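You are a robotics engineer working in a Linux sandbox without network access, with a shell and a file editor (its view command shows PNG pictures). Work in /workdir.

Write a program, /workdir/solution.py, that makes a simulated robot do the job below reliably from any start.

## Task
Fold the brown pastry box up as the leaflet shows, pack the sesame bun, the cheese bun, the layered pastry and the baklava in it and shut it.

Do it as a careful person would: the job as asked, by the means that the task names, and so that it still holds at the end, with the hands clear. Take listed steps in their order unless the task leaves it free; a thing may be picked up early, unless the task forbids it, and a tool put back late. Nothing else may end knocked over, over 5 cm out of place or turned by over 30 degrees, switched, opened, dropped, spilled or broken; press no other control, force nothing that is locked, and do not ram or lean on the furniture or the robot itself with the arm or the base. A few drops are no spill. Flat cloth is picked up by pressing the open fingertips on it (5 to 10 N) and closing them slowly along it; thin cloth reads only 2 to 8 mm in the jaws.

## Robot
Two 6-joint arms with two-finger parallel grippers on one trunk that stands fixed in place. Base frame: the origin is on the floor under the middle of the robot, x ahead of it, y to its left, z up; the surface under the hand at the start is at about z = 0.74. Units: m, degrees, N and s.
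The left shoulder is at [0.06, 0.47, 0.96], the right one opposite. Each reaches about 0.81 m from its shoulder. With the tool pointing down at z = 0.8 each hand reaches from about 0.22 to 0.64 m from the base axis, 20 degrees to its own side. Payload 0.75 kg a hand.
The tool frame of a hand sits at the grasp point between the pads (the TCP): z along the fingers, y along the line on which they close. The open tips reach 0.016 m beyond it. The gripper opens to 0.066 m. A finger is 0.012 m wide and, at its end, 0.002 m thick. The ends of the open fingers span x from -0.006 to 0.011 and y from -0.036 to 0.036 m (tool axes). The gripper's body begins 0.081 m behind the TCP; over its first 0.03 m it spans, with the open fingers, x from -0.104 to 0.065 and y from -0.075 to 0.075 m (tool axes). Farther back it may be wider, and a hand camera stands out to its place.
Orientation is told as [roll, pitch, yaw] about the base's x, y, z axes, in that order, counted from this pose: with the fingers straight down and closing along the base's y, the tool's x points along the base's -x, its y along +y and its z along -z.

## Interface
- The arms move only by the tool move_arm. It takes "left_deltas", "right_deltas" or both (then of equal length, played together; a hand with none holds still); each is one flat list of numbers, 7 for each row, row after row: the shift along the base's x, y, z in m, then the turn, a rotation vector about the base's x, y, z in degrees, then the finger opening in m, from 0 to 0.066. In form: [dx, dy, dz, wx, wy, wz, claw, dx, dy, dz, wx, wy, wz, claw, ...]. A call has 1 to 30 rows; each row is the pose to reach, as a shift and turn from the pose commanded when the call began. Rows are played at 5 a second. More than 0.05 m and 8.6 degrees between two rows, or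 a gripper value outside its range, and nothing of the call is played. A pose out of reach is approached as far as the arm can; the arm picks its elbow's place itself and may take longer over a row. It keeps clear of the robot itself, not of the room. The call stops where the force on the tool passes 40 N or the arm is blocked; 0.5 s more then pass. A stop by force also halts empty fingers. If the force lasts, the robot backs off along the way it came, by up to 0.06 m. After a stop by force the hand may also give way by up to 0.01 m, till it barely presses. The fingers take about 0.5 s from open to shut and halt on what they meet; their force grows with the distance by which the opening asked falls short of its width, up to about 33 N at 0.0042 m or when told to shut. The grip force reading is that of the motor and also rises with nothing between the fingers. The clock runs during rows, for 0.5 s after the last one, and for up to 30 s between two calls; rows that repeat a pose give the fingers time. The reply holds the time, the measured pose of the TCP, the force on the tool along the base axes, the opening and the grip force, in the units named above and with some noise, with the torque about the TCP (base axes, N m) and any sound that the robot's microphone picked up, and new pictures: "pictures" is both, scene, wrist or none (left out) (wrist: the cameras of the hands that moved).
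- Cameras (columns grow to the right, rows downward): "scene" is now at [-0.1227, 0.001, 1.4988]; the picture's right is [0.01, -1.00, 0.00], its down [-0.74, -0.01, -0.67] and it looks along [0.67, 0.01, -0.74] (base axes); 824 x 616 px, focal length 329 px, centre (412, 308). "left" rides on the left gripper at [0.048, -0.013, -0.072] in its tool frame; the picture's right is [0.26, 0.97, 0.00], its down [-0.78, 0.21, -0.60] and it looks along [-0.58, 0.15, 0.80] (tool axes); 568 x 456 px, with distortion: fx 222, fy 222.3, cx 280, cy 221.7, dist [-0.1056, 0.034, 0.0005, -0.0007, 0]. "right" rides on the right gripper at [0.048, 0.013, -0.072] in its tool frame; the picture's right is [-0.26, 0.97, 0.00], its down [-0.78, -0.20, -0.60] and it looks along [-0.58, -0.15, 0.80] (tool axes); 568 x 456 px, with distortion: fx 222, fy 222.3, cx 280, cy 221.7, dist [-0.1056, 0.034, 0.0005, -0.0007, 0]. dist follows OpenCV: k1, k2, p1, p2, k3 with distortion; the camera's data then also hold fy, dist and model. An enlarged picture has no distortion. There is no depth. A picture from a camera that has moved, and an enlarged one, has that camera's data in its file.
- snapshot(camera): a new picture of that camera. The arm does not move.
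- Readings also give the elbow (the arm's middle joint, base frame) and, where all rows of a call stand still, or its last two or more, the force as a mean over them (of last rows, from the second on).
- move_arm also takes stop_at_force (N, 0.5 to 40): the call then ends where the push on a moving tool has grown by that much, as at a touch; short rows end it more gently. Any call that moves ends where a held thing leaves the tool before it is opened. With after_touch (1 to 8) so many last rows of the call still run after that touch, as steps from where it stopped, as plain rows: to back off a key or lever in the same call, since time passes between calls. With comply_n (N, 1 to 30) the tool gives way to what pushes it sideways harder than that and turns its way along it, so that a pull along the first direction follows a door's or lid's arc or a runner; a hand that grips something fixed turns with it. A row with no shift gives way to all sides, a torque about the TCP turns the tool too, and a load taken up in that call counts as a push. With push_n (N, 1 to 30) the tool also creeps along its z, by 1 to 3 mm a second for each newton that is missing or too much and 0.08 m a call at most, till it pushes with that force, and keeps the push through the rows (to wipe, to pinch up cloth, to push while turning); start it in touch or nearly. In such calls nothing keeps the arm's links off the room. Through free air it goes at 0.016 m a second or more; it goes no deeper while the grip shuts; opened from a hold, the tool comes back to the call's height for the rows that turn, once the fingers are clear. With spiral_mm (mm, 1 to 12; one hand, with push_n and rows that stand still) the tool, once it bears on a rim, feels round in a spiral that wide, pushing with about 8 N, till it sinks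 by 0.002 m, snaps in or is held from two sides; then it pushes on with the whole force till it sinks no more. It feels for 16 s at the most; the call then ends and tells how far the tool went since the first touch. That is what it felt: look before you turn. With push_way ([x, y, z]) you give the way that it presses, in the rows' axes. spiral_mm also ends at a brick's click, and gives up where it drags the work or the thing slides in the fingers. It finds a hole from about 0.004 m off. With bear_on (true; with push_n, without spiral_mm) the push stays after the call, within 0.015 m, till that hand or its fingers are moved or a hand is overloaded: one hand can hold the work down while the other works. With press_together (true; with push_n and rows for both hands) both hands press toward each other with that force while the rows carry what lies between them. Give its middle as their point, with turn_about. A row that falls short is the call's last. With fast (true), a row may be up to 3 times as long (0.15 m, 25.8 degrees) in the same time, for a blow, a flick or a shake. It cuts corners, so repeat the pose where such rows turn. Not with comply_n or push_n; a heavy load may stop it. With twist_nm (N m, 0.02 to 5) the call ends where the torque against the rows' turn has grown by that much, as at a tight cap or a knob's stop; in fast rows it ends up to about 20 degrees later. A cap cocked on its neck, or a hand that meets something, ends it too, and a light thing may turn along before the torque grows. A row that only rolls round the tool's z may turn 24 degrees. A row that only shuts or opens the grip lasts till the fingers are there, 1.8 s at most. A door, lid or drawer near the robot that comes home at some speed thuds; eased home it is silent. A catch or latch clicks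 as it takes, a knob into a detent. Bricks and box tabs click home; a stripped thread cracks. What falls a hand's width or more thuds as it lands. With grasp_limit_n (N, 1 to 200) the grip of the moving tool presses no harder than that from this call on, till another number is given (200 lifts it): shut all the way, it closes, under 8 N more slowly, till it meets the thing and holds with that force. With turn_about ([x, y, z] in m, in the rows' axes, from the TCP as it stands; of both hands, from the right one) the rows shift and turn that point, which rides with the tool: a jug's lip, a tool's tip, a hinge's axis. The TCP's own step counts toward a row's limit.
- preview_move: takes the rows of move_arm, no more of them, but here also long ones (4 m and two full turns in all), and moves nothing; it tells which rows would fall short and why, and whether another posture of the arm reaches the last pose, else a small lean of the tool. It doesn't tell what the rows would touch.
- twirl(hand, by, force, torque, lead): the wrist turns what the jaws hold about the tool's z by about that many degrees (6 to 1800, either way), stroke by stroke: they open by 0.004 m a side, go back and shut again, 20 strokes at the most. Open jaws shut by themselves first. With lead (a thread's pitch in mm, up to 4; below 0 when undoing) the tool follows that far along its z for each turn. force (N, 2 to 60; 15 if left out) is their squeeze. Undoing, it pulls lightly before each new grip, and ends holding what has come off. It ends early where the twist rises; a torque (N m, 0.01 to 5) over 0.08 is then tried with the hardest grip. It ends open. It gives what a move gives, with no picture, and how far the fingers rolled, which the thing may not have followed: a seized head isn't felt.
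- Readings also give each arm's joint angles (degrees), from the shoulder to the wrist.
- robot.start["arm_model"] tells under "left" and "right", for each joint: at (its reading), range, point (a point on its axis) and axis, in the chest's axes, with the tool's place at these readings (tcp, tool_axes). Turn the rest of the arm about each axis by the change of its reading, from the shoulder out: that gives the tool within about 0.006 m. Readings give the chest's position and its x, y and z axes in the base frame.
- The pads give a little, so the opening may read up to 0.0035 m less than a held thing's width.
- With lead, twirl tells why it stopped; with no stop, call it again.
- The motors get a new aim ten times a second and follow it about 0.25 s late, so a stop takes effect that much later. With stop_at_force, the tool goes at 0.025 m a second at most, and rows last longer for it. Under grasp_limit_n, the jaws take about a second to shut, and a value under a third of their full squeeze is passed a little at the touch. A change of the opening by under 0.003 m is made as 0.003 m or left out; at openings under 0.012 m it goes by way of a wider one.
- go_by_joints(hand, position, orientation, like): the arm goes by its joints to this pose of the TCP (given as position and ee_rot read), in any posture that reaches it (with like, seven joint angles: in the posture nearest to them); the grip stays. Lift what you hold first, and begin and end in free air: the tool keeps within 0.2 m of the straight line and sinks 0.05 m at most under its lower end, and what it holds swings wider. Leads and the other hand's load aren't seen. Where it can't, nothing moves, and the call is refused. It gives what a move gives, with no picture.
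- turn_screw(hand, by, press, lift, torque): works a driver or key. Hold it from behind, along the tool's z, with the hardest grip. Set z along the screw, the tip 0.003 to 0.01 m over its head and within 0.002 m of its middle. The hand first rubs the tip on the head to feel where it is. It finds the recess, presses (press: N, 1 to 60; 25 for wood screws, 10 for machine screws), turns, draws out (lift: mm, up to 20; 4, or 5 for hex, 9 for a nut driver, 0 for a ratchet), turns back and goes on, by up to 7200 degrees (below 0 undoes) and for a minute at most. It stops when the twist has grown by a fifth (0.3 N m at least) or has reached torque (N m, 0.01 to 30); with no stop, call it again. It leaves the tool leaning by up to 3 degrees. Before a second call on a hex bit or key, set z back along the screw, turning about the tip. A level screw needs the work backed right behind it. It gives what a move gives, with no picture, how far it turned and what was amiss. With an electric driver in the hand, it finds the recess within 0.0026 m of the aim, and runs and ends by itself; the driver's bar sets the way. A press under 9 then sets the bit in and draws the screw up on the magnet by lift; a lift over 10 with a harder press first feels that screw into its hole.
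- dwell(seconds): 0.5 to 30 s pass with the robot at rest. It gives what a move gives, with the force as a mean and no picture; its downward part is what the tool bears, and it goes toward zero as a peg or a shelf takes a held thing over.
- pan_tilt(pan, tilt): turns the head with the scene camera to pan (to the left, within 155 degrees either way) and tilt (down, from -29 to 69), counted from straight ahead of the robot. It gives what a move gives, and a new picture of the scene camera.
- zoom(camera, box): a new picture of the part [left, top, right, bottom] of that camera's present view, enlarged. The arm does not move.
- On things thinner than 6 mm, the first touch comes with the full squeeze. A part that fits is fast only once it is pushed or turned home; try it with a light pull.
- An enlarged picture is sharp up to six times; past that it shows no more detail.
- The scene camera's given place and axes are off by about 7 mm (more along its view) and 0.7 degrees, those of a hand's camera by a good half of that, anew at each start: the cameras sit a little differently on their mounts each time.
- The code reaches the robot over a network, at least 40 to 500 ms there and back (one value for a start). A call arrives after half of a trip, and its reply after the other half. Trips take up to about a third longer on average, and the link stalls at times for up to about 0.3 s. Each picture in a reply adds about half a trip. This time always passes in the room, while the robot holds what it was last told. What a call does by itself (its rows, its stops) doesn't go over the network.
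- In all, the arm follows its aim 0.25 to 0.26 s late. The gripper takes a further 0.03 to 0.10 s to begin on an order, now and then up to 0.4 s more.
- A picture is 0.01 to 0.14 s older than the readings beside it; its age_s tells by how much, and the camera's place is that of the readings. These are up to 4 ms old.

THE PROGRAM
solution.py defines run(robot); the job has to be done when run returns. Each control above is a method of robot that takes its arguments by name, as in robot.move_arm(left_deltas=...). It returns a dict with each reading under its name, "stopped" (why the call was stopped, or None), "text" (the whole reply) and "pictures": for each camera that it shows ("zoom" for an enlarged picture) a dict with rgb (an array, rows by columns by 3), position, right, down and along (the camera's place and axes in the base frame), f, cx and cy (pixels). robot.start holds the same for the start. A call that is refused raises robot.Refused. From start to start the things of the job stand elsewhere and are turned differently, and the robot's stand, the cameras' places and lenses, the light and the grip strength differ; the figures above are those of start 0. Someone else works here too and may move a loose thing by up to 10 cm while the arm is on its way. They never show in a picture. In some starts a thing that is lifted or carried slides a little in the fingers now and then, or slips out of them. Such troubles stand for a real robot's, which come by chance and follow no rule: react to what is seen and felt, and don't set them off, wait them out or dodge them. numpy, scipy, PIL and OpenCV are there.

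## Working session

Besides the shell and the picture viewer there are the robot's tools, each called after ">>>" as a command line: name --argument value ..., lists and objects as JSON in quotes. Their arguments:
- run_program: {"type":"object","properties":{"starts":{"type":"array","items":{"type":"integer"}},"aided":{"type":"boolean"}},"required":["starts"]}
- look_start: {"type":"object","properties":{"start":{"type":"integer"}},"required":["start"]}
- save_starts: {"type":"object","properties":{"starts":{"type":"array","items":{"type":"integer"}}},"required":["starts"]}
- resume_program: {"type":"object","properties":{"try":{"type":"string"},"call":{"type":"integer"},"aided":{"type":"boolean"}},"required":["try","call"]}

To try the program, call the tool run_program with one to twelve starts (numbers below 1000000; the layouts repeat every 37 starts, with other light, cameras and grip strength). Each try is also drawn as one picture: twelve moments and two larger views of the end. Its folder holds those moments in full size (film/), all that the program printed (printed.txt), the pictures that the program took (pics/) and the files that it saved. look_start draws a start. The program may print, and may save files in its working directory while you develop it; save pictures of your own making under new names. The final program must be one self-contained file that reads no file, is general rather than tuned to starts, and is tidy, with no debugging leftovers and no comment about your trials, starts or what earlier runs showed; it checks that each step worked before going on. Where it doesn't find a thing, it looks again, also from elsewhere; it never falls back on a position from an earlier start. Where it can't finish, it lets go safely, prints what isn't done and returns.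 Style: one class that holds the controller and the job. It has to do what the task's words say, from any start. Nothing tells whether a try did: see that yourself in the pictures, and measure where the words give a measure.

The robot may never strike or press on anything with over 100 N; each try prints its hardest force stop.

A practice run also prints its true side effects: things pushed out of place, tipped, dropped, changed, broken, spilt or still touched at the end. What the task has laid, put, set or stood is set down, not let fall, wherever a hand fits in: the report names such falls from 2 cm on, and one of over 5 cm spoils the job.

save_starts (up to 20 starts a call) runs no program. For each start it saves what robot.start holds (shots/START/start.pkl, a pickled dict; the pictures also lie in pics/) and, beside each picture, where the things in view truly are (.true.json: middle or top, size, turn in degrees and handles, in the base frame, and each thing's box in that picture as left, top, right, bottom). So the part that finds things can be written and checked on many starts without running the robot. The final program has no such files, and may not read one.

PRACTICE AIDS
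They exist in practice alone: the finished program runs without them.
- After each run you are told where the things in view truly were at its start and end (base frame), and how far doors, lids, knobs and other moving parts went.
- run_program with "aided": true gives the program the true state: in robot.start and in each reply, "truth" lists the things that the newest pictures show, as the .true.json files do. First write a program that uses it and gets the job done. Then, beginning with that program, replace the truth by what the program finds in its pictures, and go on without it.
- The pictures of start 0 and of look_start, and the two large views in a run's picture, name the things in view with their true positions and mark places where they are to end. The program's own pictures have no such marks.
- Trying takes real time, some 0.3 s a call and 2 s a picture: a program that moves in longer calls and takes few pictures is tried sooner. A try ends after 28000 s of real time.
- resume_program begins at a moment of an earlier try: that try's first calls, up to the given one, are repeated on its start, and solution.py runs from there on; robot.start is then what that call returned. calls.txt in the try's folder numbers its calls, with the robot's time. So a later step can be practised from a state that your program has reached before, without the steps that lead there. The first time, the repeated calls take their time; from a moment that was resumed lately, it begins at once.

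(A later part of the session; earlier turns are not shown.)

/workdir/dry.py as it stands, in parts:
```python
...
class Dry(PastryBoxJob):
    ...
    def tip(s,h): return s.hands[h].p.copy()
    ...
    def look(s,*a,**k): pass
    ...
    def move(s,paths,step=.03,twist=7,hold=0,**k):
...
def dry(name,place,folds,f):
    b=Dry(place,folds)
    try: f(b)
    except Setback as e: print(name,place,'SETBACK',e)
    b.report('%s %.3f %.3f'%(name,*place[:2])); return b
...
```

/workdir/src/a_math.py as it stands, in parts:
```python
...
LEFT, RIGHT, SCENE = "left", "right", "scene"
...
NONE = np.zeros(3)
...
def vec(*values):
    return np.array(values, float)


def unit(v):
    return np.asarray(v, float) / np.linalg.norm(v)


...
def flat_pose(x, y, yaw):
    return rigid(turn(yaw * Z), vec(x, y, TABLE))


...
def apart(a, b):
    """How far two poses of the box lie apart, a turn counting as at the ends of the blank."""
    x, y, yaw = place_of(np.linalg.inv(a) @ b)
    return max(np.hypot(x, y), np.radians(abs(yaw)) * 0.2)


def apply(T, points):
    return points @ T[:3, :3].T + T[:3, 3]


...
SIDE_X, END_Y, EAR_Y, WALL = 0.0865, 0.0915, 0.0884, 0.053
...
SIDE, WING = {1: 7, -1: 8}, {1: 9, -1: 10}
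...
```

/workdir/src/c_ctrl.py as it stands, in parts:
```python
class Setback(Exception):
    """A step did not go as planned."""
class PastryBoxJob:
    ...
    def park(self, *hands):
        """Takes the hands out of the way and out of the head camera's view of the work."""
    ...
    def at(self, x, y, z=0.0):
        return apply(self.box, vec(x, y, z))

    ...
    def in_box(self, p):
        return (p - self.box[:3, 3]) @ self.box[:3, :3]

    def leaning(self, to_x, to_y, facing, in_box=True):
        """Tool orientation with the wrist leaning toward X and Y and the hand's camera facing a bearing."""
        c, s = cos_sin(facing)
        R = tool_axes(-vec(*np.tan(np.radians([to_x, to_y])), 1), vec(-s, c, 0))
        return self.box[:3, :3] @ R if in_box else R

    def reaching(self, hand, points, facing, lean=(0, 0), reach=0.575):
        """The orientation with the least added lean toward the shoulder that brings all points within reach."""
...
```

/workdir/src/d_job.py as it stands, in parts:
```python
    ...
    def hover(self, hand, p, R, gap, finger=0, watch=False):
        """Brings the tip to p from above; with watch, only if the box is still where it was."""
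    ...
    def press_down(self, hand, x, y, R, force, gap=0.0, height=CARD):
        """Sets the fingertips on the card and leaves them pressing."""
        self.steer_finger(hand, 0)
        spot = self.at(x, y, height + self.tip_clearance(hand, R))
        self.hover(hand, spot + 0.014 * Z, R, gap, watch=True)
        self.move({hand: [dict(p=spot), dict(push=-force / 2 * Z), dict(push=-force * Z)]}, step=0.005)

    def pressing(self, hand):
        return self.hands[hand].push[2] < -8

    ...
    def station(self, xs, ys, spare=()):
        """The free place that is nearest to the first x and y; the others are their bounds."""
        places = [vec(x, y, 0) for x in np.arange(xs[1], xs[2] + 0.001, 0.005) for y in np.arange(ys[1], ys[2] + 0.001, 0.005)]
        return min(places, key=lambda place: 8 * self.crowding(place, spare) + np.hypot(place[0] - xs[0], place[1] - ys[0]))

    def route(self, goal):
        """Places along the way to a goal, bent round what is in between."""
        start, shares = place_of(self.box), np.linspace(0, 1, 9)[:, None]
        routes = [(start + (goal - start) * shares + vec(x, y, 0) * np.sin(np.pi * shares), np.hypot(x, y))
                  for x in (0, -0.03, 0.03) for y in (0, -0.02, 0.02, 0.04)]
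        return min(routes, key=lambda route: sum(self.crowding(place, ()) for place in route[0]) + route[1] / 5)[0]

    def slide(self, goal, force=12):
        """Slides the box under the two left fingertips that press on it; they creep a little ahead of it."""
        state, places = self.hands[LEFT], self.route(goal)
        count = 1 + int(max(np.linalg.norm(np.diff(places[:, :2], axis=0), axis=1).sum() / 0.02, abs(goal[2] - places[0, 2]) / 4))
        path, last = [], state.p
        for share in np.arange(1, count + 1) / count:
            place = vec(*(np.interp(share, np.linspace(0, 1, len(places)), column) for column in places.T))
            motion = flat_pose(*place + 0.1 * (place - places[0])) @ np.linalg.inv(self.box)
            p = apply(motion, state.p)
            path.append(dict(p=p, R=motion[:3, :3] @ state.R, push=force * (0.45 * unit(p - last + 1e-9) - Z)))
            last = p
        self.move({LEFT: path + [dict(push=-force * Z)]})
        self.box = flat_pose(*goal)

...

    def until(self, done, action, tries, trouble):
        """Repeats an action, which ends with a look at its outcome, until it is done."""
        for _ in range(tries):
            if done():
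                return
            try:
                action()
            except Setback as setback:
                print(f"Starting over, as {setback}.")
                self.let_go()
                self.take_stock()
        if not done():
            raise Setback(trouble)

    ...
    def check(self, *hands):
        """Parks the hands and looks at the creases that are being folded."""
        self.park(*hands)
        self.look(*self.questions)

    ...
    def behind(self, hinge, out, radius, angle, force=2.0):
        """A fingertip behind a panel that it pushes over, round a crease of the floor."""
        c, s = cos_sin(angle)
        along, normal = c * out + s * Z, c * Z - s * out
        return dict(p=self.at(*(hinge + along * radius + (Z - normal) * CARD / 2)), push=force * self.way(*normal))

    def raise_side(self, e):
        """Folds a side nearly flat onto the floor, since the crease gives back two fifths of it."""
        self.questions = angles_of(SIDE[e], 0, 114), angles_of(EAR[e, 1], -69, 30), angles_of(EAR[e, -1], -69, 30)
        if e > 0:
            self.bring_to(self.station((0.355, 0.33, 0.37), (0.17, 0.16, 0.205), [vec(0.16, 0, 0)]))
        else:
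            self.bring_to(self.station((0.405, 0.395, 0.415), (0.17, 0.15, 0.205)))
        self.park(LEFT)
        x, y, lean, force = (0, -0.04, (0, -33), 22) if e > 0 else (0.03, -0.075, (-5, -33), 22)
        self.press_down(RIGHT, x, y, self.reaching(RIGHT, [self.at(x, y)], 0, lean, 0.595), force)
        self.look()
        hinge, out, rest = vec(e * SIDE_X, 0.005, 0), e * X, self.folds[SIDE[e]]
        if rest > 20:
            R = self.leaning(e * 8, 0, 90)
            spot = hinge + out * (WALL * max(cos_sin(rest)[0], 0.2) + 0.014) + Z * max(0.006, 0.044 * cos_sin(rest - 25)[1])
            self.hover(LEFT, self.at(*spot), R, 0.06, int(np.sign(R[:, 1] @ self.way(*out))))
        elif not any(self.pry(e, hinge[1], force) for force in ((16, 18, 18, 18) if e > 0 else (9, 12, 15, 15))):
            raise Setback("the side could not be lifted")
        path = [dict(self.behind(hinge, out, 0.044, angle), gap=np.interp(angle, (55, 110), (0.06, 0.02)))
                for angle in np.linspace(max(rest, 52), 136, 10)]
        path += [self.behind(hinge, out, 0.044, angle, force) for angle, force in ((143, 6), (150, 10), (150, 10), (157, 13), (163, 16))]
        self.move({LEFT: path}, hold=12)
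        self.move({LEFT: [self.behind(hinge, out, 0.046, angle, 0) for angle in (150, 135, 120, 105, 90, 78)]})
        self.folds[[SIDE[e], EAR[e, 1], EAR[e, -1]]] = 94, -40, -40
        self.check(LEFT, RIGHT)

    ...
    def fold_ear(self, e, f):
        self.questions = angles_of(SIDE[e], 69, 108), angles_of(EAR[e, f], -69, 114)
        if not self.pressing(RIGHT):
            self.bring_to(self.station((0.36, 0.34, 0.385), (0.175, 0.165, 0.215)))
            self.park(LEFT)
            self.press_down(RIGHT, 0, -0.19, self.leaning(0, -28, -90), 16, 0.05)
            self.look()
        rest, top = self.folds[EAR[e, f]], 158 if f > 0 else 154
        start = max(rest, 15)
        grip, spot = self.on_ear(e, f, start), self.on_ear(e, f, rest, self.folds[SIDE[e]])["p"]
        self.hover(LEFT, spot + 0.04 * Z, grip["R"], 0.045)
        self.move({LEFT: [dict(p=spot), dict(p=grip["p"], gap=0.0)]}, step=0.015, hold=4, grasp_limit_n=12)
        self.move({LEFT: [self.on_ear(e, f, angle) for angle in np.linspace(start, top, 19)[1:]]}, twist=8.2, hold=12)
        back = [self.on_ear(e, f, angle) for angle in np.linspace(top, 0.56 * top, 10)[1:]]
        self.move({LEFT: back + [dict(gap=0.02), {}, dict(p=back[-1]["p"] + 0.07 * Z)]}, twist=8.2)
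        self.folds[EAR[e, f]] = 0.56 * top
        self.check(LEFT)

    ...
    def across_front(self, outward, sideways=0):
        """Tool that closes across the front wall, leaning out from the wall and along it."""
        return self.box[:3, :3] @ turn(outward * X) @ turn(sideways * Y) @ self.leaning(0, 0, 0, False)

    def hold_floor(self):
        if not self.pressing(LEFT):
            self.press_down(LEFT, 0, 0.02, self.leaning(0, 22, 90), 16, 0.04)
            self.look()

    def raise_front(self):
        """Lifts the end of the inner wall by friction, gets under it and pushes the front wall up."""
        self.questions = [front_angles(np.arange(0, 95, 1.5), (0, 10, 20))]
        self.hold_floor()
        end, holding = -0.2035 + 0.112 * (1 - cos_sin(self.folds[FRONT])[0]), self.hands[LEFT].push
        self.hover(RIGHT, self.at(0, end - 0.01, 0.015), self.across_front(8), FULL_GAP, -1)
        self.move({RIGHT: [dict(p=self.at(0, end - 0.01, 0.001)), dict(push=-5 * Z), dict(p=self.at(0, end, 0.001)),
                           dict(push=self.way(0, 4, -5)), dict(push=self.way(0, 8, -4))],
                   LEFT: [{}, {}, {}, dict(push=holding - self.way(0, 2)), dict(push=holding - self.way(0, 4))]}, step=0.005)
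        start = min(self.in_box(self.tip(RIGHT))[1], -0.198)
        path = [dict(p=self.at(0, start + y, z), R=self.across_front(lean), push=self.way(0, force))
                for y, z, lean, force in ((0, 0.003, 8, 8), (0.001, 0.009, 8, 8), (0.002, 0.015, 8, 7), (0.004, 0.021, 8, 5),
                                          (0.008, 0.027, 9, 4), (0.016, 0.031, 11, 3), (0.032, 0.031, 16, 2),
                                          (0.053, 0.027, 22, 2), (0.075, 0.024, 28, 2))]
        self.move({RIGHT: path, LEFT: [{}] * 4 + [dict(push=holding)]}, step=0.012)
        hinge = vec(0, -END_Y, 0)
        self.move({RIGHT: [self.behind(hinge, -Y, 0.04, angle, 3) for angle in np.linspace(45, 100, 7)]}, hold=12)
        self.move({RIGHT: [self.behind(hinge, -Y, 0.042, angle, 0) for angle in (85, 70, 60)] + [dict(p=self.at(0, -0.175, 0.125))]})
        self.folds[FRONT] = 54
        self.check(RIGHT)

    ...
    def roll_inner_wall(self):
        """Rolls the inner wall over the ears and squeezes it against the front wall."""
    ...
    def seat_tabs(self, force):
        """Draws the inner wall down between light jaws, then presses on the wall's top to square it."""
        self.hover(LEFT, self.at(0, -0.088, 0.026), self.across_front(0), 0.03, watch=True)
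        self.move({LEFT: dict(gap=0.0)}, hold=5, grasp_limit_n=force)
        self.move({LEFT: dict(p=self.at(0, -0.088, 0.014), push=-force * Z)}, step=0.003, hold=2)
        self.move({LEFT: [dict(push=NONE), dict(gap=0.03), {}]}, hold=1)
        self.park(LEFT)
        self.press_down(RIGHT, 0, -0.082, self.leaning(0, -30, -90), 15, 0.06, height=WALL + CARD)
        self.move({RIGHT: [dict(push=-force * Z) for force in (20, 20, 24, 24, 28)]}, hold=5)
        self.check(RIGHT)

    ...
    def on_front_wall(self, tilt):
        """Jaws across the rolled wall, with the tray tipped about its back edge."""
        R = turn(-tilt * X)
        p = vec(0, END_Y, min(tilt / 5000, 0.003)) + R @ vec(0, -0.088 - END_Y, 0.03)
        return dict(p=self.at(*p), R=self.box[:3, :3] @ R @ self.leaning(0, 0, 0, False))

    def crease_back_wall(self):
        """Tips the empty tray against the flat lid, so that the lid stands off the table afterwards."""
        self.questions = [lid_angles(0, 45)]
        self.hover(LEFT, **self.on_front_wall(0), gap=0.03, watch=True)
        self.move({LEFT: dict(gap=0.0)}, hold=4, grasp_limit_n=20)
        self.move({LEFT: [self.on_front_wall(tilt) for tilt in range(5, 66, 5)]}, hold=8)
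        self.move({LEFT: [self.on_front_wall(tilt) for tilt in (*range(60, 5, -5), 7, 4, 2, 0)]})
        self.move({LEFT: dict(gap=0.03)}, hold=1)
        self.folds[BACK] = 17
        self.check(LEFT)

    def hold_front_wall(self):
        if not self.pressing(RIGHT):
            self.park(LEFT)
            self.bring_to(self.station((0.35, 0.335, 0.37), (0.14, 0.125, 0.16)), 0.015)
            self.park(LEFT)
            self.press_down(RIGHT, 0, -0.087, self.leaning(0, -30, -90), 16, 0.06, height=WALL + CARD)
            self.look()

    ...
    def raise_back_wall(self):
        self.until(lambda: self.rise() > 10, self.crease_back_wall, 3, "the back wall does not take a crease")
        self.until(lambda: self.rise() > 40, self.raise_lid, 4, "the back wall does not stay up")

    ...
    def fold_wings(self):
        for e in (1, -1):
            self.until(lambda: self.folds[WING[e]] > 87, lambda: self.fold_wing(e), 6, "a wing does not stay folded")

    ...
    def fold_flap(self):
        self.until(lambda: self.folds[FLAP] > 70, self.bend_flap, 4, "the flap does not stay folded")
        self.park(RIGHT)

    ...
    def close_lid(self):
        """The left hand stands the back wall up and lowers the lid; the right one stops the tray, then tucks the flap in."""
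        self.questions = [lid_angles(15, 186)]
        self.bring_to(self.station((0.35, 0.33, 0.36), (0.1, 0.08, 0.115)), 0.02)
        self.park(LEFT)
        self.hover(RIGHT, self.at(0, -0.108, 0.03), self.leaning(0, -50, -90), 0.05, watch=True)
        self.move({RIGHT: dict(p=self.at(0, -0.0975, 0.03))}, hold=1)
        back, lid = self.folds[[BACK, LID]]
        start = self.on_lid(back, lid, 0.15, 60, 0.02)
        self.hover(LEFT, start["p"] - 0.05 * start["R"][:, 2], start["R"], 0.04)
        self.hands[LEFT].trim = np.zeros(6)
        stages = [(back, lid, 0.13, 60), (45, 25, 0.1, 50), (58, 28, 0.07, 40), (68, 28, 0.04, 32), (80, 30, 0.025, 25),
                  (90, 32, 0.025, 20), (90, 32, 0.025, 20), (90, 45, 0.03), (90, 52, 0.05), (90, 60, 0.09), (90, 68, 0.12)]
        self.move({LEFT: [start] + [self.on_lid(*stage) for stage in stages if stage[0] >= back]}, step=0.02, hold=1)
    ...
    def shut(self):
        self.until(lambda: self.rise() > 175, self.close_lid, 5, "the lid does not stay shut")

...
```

```bash
cd /workdir; python3 - <<'E'
s=open('src/d_job.py').read()
i=s.index('    def slide('); j=s.index('    def until(')
s=s[:i]+'''    def slide(self, goal, force):
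        """Slides the box with the left hand; fingertips that only press on it with a force creep a little ahead."""
        state, places = self.hands[LEFT], self.route(goal)
        count = 1 + int(max(np.linalg.norm(np.diff(places[:, :2], axis=0), axis=1).sum() / 0.02, abs(goal[2] - places[0, 2]) / 4))
        path, last = [], state.p
        for share in np.arange(1, count + 1) / count:
            place = vec(*(np.interp(share, np.linspace(0, 1, len(places)), column) for column in places.T))
            motion = flat_pose(*place + 0.1 * (force > 0) * (place - places[0])) @ np.linalg.inv(self.box)
            p = apply(motion, state.p)
            path.append(dict(p=p, R=motion[:3, :3] @ state.R, push=force * (0.45 * unit(p - last + 1e-9) - Z)))
            last = p
        self.move({LEFT: path + [dict(push=-force * Z)]}, hold=1)
        self.box = flat_pose(*goal)

    def hold_floor(self):
        """Presses on the floor with both left fingertips; between raised sides they lean away from the right hand."""
        if self.pressing(LEFT) and np.abs(self.in_box(self.tip(LEFT))[:2]).max() < 0.055:
            return
        if self.folds[list(SIDE.values())].min() > 70:
            self.press_down(LEFT, 0, 0.026, self.leaning(0, 22, 90), 14, 0.04)
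        else:
            x = np.clip(0.35 - self.box[0, 3], -0.03, 0.03)
            self.press_down(LEFT, x, 0.03, self.reaching(LEFT, [self.at(x, 0.03)], 0), 12, 0.06)
        self.look()

    def grip_front_wall(self, height, force=20):
        self.hover(LEFT, self.at(0, -0.088, height), self.across_front(0), 0.026, watch=True)
        self.move({LEFT: dict(gap=0.0)}, hold=5, grasp_limit_n=force)

    def release_front_wall(self):
        self.move({LEFT: [dict(push=NONE), dict(gap=0.026), {}]}, hold=1)
        self.park(LEFT)

    def bring_to(self, goal, slack=0.008):
        """Slides the box to a place unless it is there already: by its floor, or by its front wall once that is fast."""
        for _ in range(5):
            if apart(self.box, flat_pose(*goal)) < slack:
                return
            self.park(RIGHT)
            if self.clicks >= 2:
                self.grip_front_wall(0.036)
                self.slide(goal, 0)
                self.release_front_wall()
            else:
                self.hold_floor()
                self.slide(goal, 12)
            self.look()
        if apart(self.box, flat_pose(*goal)) > 2.5 * slack:
            raise Setback("the box does not slide to where it is needed")

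'''+s[j:]
i=s.index('    def hold_floor(self):\n        if not'); j=s.index('    def raise_front(')
s=s[:i]+s[j:]
s=s.replace('''        hinge, out, rest = vec(e * SIDE_X, 0.005, 0), e * X, self.folds[SIDE[e]]''','''        hinge, out, rest = vec(e * SIDE_X, 0.005, 0), e * X, self.folds[SIDE[e]]''')
s=s.replace('''        path = [dict(self.behind(hinge, out, 0.044, angle), gap=np.interp(angle, (55, 110), (0.06, 0.02)))
                for angle in np.linspace(max(rest, 52), 136, 10)]
''','''        path = [dict(self.behind(hinge + 0.02 * share * Y, out, 0.044, angle), gap=0.06 - 0.04 * share)
                for angle in np.linspace(max(rest, 52), 136, 10) for share in [np.interp(angle, (55, 110), (0, 1))]]
        hinge = hinge + 0.02 * Y
''')
s=s.replace('''self.bring_to(self.station((0.36, 0.34, 0.385), (0.175, 0.165, 0.215)))''','''self.bring_to(self.station((0.395, 0.355, 0.4), (0.175, 0.17, 0.215), [vec(0.13, 0, 0)]), 0.018)''')
s=s.replace('''        self.hold_floor()
        end, holding =''','''        self.bring_to(self.station((0.35, 0.33, 0.36), (0.16, 0.15, 0.185)))
        self.hold_floor()
        self.move({LEFT: dict(push=-16 * Z)})
        end, holding =''')
s=s.replace('''        self.hold_floor()
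        self.bring_to(self.station((0.35, 0.335, 0.37), (0.14, 0.125, 0.17)))
''','''        self.bring_to(self.station((0.35, 0.335, 0.36), (0.14, 0.125, 0.165)), 0.012)
        self.hold_floor()
''')
s=s.replace('''        self.hover(LEFT, self.at(0, -0.088, 0.026), self.across_front(0), 0.03, watch=True)
        self.move({LEFT: dict(gap=0.0)}, hold=5, grasp_limit_n=force)
        self.move({LEFT: dict(p=self.at(0, -0.088, 0.014), push=-force * Z)}, step=0.003, hold=2)
        self.move({LEFT: [dict(push=NONE), dict(gap=0.03), {}]}, hold=1)
        self.park(LEFT)
''','''        self.grip_front_wall(0.026, force)
        self.move({LEFT: dict(p=self.hands[LEFT].p - 0.012 * Z, push=-force * Z)}, step=0.003, hold=2)
        self.release_front_wall()
''')
s=s.replace('''        self.hover(LEFT, **self.on_front_wall(0), gap=0.03, watch=True)
        self.move({LEFT: dict(gap=0.0)}, hold=4, grasp_limit_n=20)
''','''        self.bring_to(self.station((0.35, 0.335, 0.37), (0.14, 0.125, 0.16)), 0.02)
        self.grip_front_wall(0.03)
''').replace('''        self.move({LEFT: dict(gap=0.03)}, hold=1)
        self.folds[BACK] = 17
        self.check(LEFT)''','''        self.release_front_wall()
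        self.folds[BACK] = 17
        self.check()''')
s=s.replace('''            self.park(LEFT)
            self.bring_to(self.station((0.35, 0.335, 0.37), (0.14, 0.125, 0.16)), 0.015)
            self.park(LEFT)
''','''            self.bring_to(self.station((0.35, 0.335, 0.37), (0.14, 0.125, 0.16)), 0.015)
''').replace('''0.115)), 0.02)
        self.park(LEFT)
''','''0.115)), 0.02)
''')
open('src/d_job.py','w').write(s)
E
cat > t24.py <<'E'
from dry import *
dry('far',(.355,.17,0),{},lambda b:b.raise_side(1))
for p in ((.35,.16,0),(.33,.185,0),(.36,.185,0)): dry('front',p,EARS,lambda b:b.raise_front())
for p in ((.35,.14,0),): dry('roll',p,{**EARS,1:55},lambda b:(b.roll_inner_wall(),b.seat_tabs(5)))
for p in ((.35,.14,0),(.35,.10,0),(.37,.16,0)):
  dry('back',p,TRAY,lambda b:b.raise_back_wall())
  for bw,lid in ((38,16),(30,12),(46,22)):
    dry('wings%d'%bw,p,{**TRAY,4:bw,5:lid},lambda b:b.fold_wings())
  dry('flap',p,{**TRAY,4:36,5:16,9:92,10:92,6:-36},lambda b:b.fold_flap())
for p in ((.35,.10,0),(.33,.115,0),(.33,.08,0),(.36,.115,0)): dry('shut',p,{**TRAY,4:28,5:14,9:92,10:92,6:82},lambda b:b.shut())
E
python3 t24.py | grep -v "r reach 0.377..0.5[0-7].*hands 300" | cut -c1-170
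```

```text
far 0.355 0.170 l reach 0.377..0.539(travel:774) hands 1(raise_side:1181) plat 152 J2 -21 J3 114 J4 0..5 J5 55..86 J6 32..123
far 0.355 0.170 r reach 0.377..0.571(lift:791) hands 15(pry:1145) plat 110 J2 -21 J3 114 J4 0..26 J5 40..86 J6 -56..47
front 0.350 0.160 l reach 0.353..0.376(travel:774) hands 72(raise_front:1245) plat 95 J2 -18 J3 120 J4 2..44 J5 25..82 J6 38..103
front 0.350 0.160 r reach 0.377..0.556(raise_front:1247) hands 29(raise_front:1247) plat 105 J2 -21 J3 114 J4 0..24 J5 38..86 J6 -56..53
front 0.330 0.185 l reach 0.322..0.373(travel:774) hands 72(raise_front:1245) plat 75 J2 -18 J3 127 J4 2..50 J5 23..82 J6 38..99
front 0.330 0.185 r reach 0.377..0.568(raise_front:1247) hands 29(raise_front:1247) plat 85 J2 -21 J3 114 J4 0..22 J5 39..86 J6 -56..56
front 0.360 0.185 l reach 0.348..0.375(travel:774) hands 72(raise_front:1245) plat 105 J2 -17 J3 121 J4 2..45 J5 27..82 J6 38..98
front 0.360 0.185 r reach 0.377..0.583(raise_front:1247) hands 29(raise_front:1247) plat 115 J2 -21 J3 114 J4 0..22 J5 43..86 J6 -56..54
roll 0.350 0.140 l reach 0.364..0.519(travel:774) hands 13(lift:791) plat 95 J2 -21 J3 117 J4 0..42 J5 26..86 J6 32..111
roll 0.350 0.140 r reach 0.377..0.558(roll_inner_wall:1276) hands 9(roll_inner_wall:1276) plat 57 J2 -21 J3 114 J4 -36..50 J5 31..86 J6 -56..129
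back 0.350 0.140 l reach 0.311..0.519(lift:791) hands 14(raise_lid:1348) plat 108 J2 -21 J3 129 J4 0..86 J5 37..86 J6 -47..54
back 0.350 0.140 r reach 0.382..0.509(travel:774) hands 300(travel:774) plat 103 J2 -19 J3 113 J4 0..28 J5 36..85 J6 -49..128
wings38 0.350 0.140 l reach 0.137..0.530(travel:774) hands 171(fold_wing:1372) plat 64 J2 -53 J3 165 J4 -65..54 J5 -3..105 J6 -141..310
wings38 0.350 0.140 r reach 0.382..0.509(travel:774) hands 300(travel:774) plat 103 J2 -19 J3 113 J4 0..28 J5 36..85 J6 -49..128
wings30 0.350 0.140 l reach 0.125..0.516(travel:774) hands 217(fold_wing:1372) plat 30 J2 -37 J3 167 J4 -2..130 J5 7..104 J6 -263..287
wings30 0.350 0.140 r reach 0.382..0.509(travel:774) hands 300(travel:774) plat 103 J2 -19 J3 113 J4 0..28 J5 36..85 J6 -49..128
wings46 0.350 0.140 l reach 0.186..0.572(travel:774) hands 115(fold_wing:1372) plat 86 J2 -50 J3 155 J4 -62..24 J5 23..117 J6 -146..32
wings46 0.350 0.140 r reach 0.382..0.509(travel:774) hands 300(travel:774) plat 103 J2 -19 J3 113 J4 0..28 J5 36..85 J6 -49..128
flap 0.350 0.140 l reach 0.325..0.425(bend_flap:1394) hands 88(bend_flap:1394) plat 105 J2 -21 J3 126 J4 -50..59 J5 65..112 J6 -59..67
back 0.350 0.100 l reach 0.302..0.552(lift:791) hands 14(raise_lid:1348) plat 108 J2 -21 J3 131 J4 0..90 J5 36..86 J6 -44..57
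back 0.350 0.100 r reach 0.381..0.477(travel:774) hands 300(travel:774) plat 103 J2 -19 J3 113 J4 1..33 J5 33..85 J6 -49..122
Starting over, as the left hand cannot reach [0.2 0.3 1. ].
Starting over, as the left hand cannot reach [0.2 0.3 1. ].
Starting over, as the left hand cannot reach [0.2 0.3 1. ].
Starting over, as the left hand cannot reach [0.2 0.3 1. ].
Starting over, as the left hand cannot reach [0.2 0.3 1. ].
Starting over, as the left hand cannot reach [0.2 0.3 1. ].
wings38 (0.35, 0.1, 0) SETBACK a wing does not stay folded
wings38 0.350 0.100 l reach 0.239..0.538(travel:774) hands 171(fold_wing:1372) plat 105 J2 -21 J3 144 J4 -109..35 J5 8..102 J6 -131..32
wings38 0.350 0.100 r reach 0.377..0.477(travel:774) hands 300(travel:774) plat 103 J2 -21 J3 114 J4 0..33 J5 33..86 J6 -56..122
wings30 0.350 0.100 l reach 0.111..0.511(travel:774) hands 217(fold_wing:1372) plat 30 J2 -45 J3 170 J4 -35..81 J5 -21..101 J6 -164..293
wings30 0.350 0.100 r reach 0.381..0.477(travel:774) hands 300(travel:774) plat 103 J2 -19 J3 113 J4 1..33 J5 33..85 J6 -49..122
wings46 0.350 0.100 l reach 0.205..0.593(travel:774) hands 115(fold_wing:1372) plat 86 J2 -44 J3 151 J4 -61..25 J5 28..124 J6 -127..32
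wings46 0.350 0.100 r reach 0.381..0.477(travel:774) hands 300(travel:774) plat 103 J2 -19 J3 113 J4 1..33 J5 33..85 J6 -49..122
flap 0.350 0.100 l reach 0.311..0.453(bend_flap:1394) hands 88(bend_flap:1394) plat 105 J2 -21 J3 129 J4 -48..65 J5 63..117 J6 -59..64
flap 0.350 0.100 r reach 0.377..0.477(travel:774) hands 300(travel:774) plat 103 J2 -21 J3 114 J4 0..33 J5 33..86 J6 -56..122
back 0.370 0.160 l reach 0.325..0.515(lift:791) hands 14(raise_lid:1348) plat 127 J2 -21 J3 126 J4 0..82 J5 40..86 J6 -46..51
back 0.370 0.160 r reach 0.384..0.536(travel:774) hands 300(travel:774) plat 121 J2 -18 J3 112 J4 0..25 J5 41..85 J6 -49..131
wings38 0.370 0.160 l reach 0.154..0.550(travel:774) hands 171(fold_wing:1372) plat 76 J2 -46 J3 161 J4 -51..55 J5 -5..109 J6 -144..306
wings38 0.370 0.160 r reach 0.384..0.536(travel:774) hands 300(travel:774) plat 121 J2 -18 J3 112 J4 0..25 J5 41..85 J6 -49..131
wings30 0.370 0.160 l reach 0.150..0.539(travel:774) hands 217(fold_wing:1372) plat 34 J2 -30 J3 162 J4 0..120 J5 11..108 J6 -257..286
wings30 0.370 0.160 r reach 0.384..0.536(travel:774) hands 300(travel:774) plat 121 J2 -18 J3 112 J4 0..25 J5 41..85 J6 -49..131
wings46 0.370 0.160 l reach 0.191..0.578(travel:774) hands 115(fold_wing:1372) plat 100 J2 -48 J3 154 J4 -60..24 J5 19..118 J6 -164..32
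wings46 0.370 0.160 r reach 0.384..0.536(travel:774) hands 300(travel:774) plat 121 J2 -18 J3 112 J4 0..25 J5 41..85 J6 -49..131
flap 0.370 0.160 l reach 0.350..0.426(bend_flap:1394) hands 88(bend_flap:1394) plat 125 J2 -21 J3 120 J4 -54..58 J5 66..111 J6 -57..65
shut 0.350 0.100 l reach 0.291..0.477(lift:791) hands 36(close_lid:1554) plat 101 J2 -21 J3 133 J4 0..68 J5 35..87 J6 27..135
shut 0.350 0.100 r reach 0.377..0.441(close_lid:1553) hands 36(close_lid:1554) plat 95 J2 -21 J3 114 J4 0..97 J5 30..86 J6 -56..69
shut 0.330 0.115 l reach 0.272..0.453(lift:791) hands 36(close_lid:1554) plat 82 J2 -21 J3 137 J4 0..66 J5 33..89 J6 25..135
shut 0.330 0.115 r reach 0.377..0.440(close_lid:1553) hands 36(close_lid:1554) plat 75 J2 -21 J3 114 J4 0..101 J5 28..86 J6 -56..69
shut 0.330 0.080 l reach 0.270..0.481(lift:791) hands 36(close_lid:1554) plat 82 J2 -21 J3 138 J4 0..72 J5 32..86 J6 25..139
shut 0.330 0.080 r reach 0.359..0.413(close_lid:1553) hands 36(close_lid:1554) plat 75 J2 -21 J3 118 J4 0..103 J5 30..86 J6 -56..61
shut 0.360 0.115 l reach 0.302..0.471(lift:791) hands 36(close_lid:1554) plat 110 J2 -21 J3 131 J4 0..65 J5 36..89 J6 28..132
shut 0.360 0.115 r reach 0.377..0.459(close_lid:1553) hands 36(close_lid:1554) plat 105 J2 -21 J3 114 J4 0..93 J5 30..86 J6 -56..74
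```

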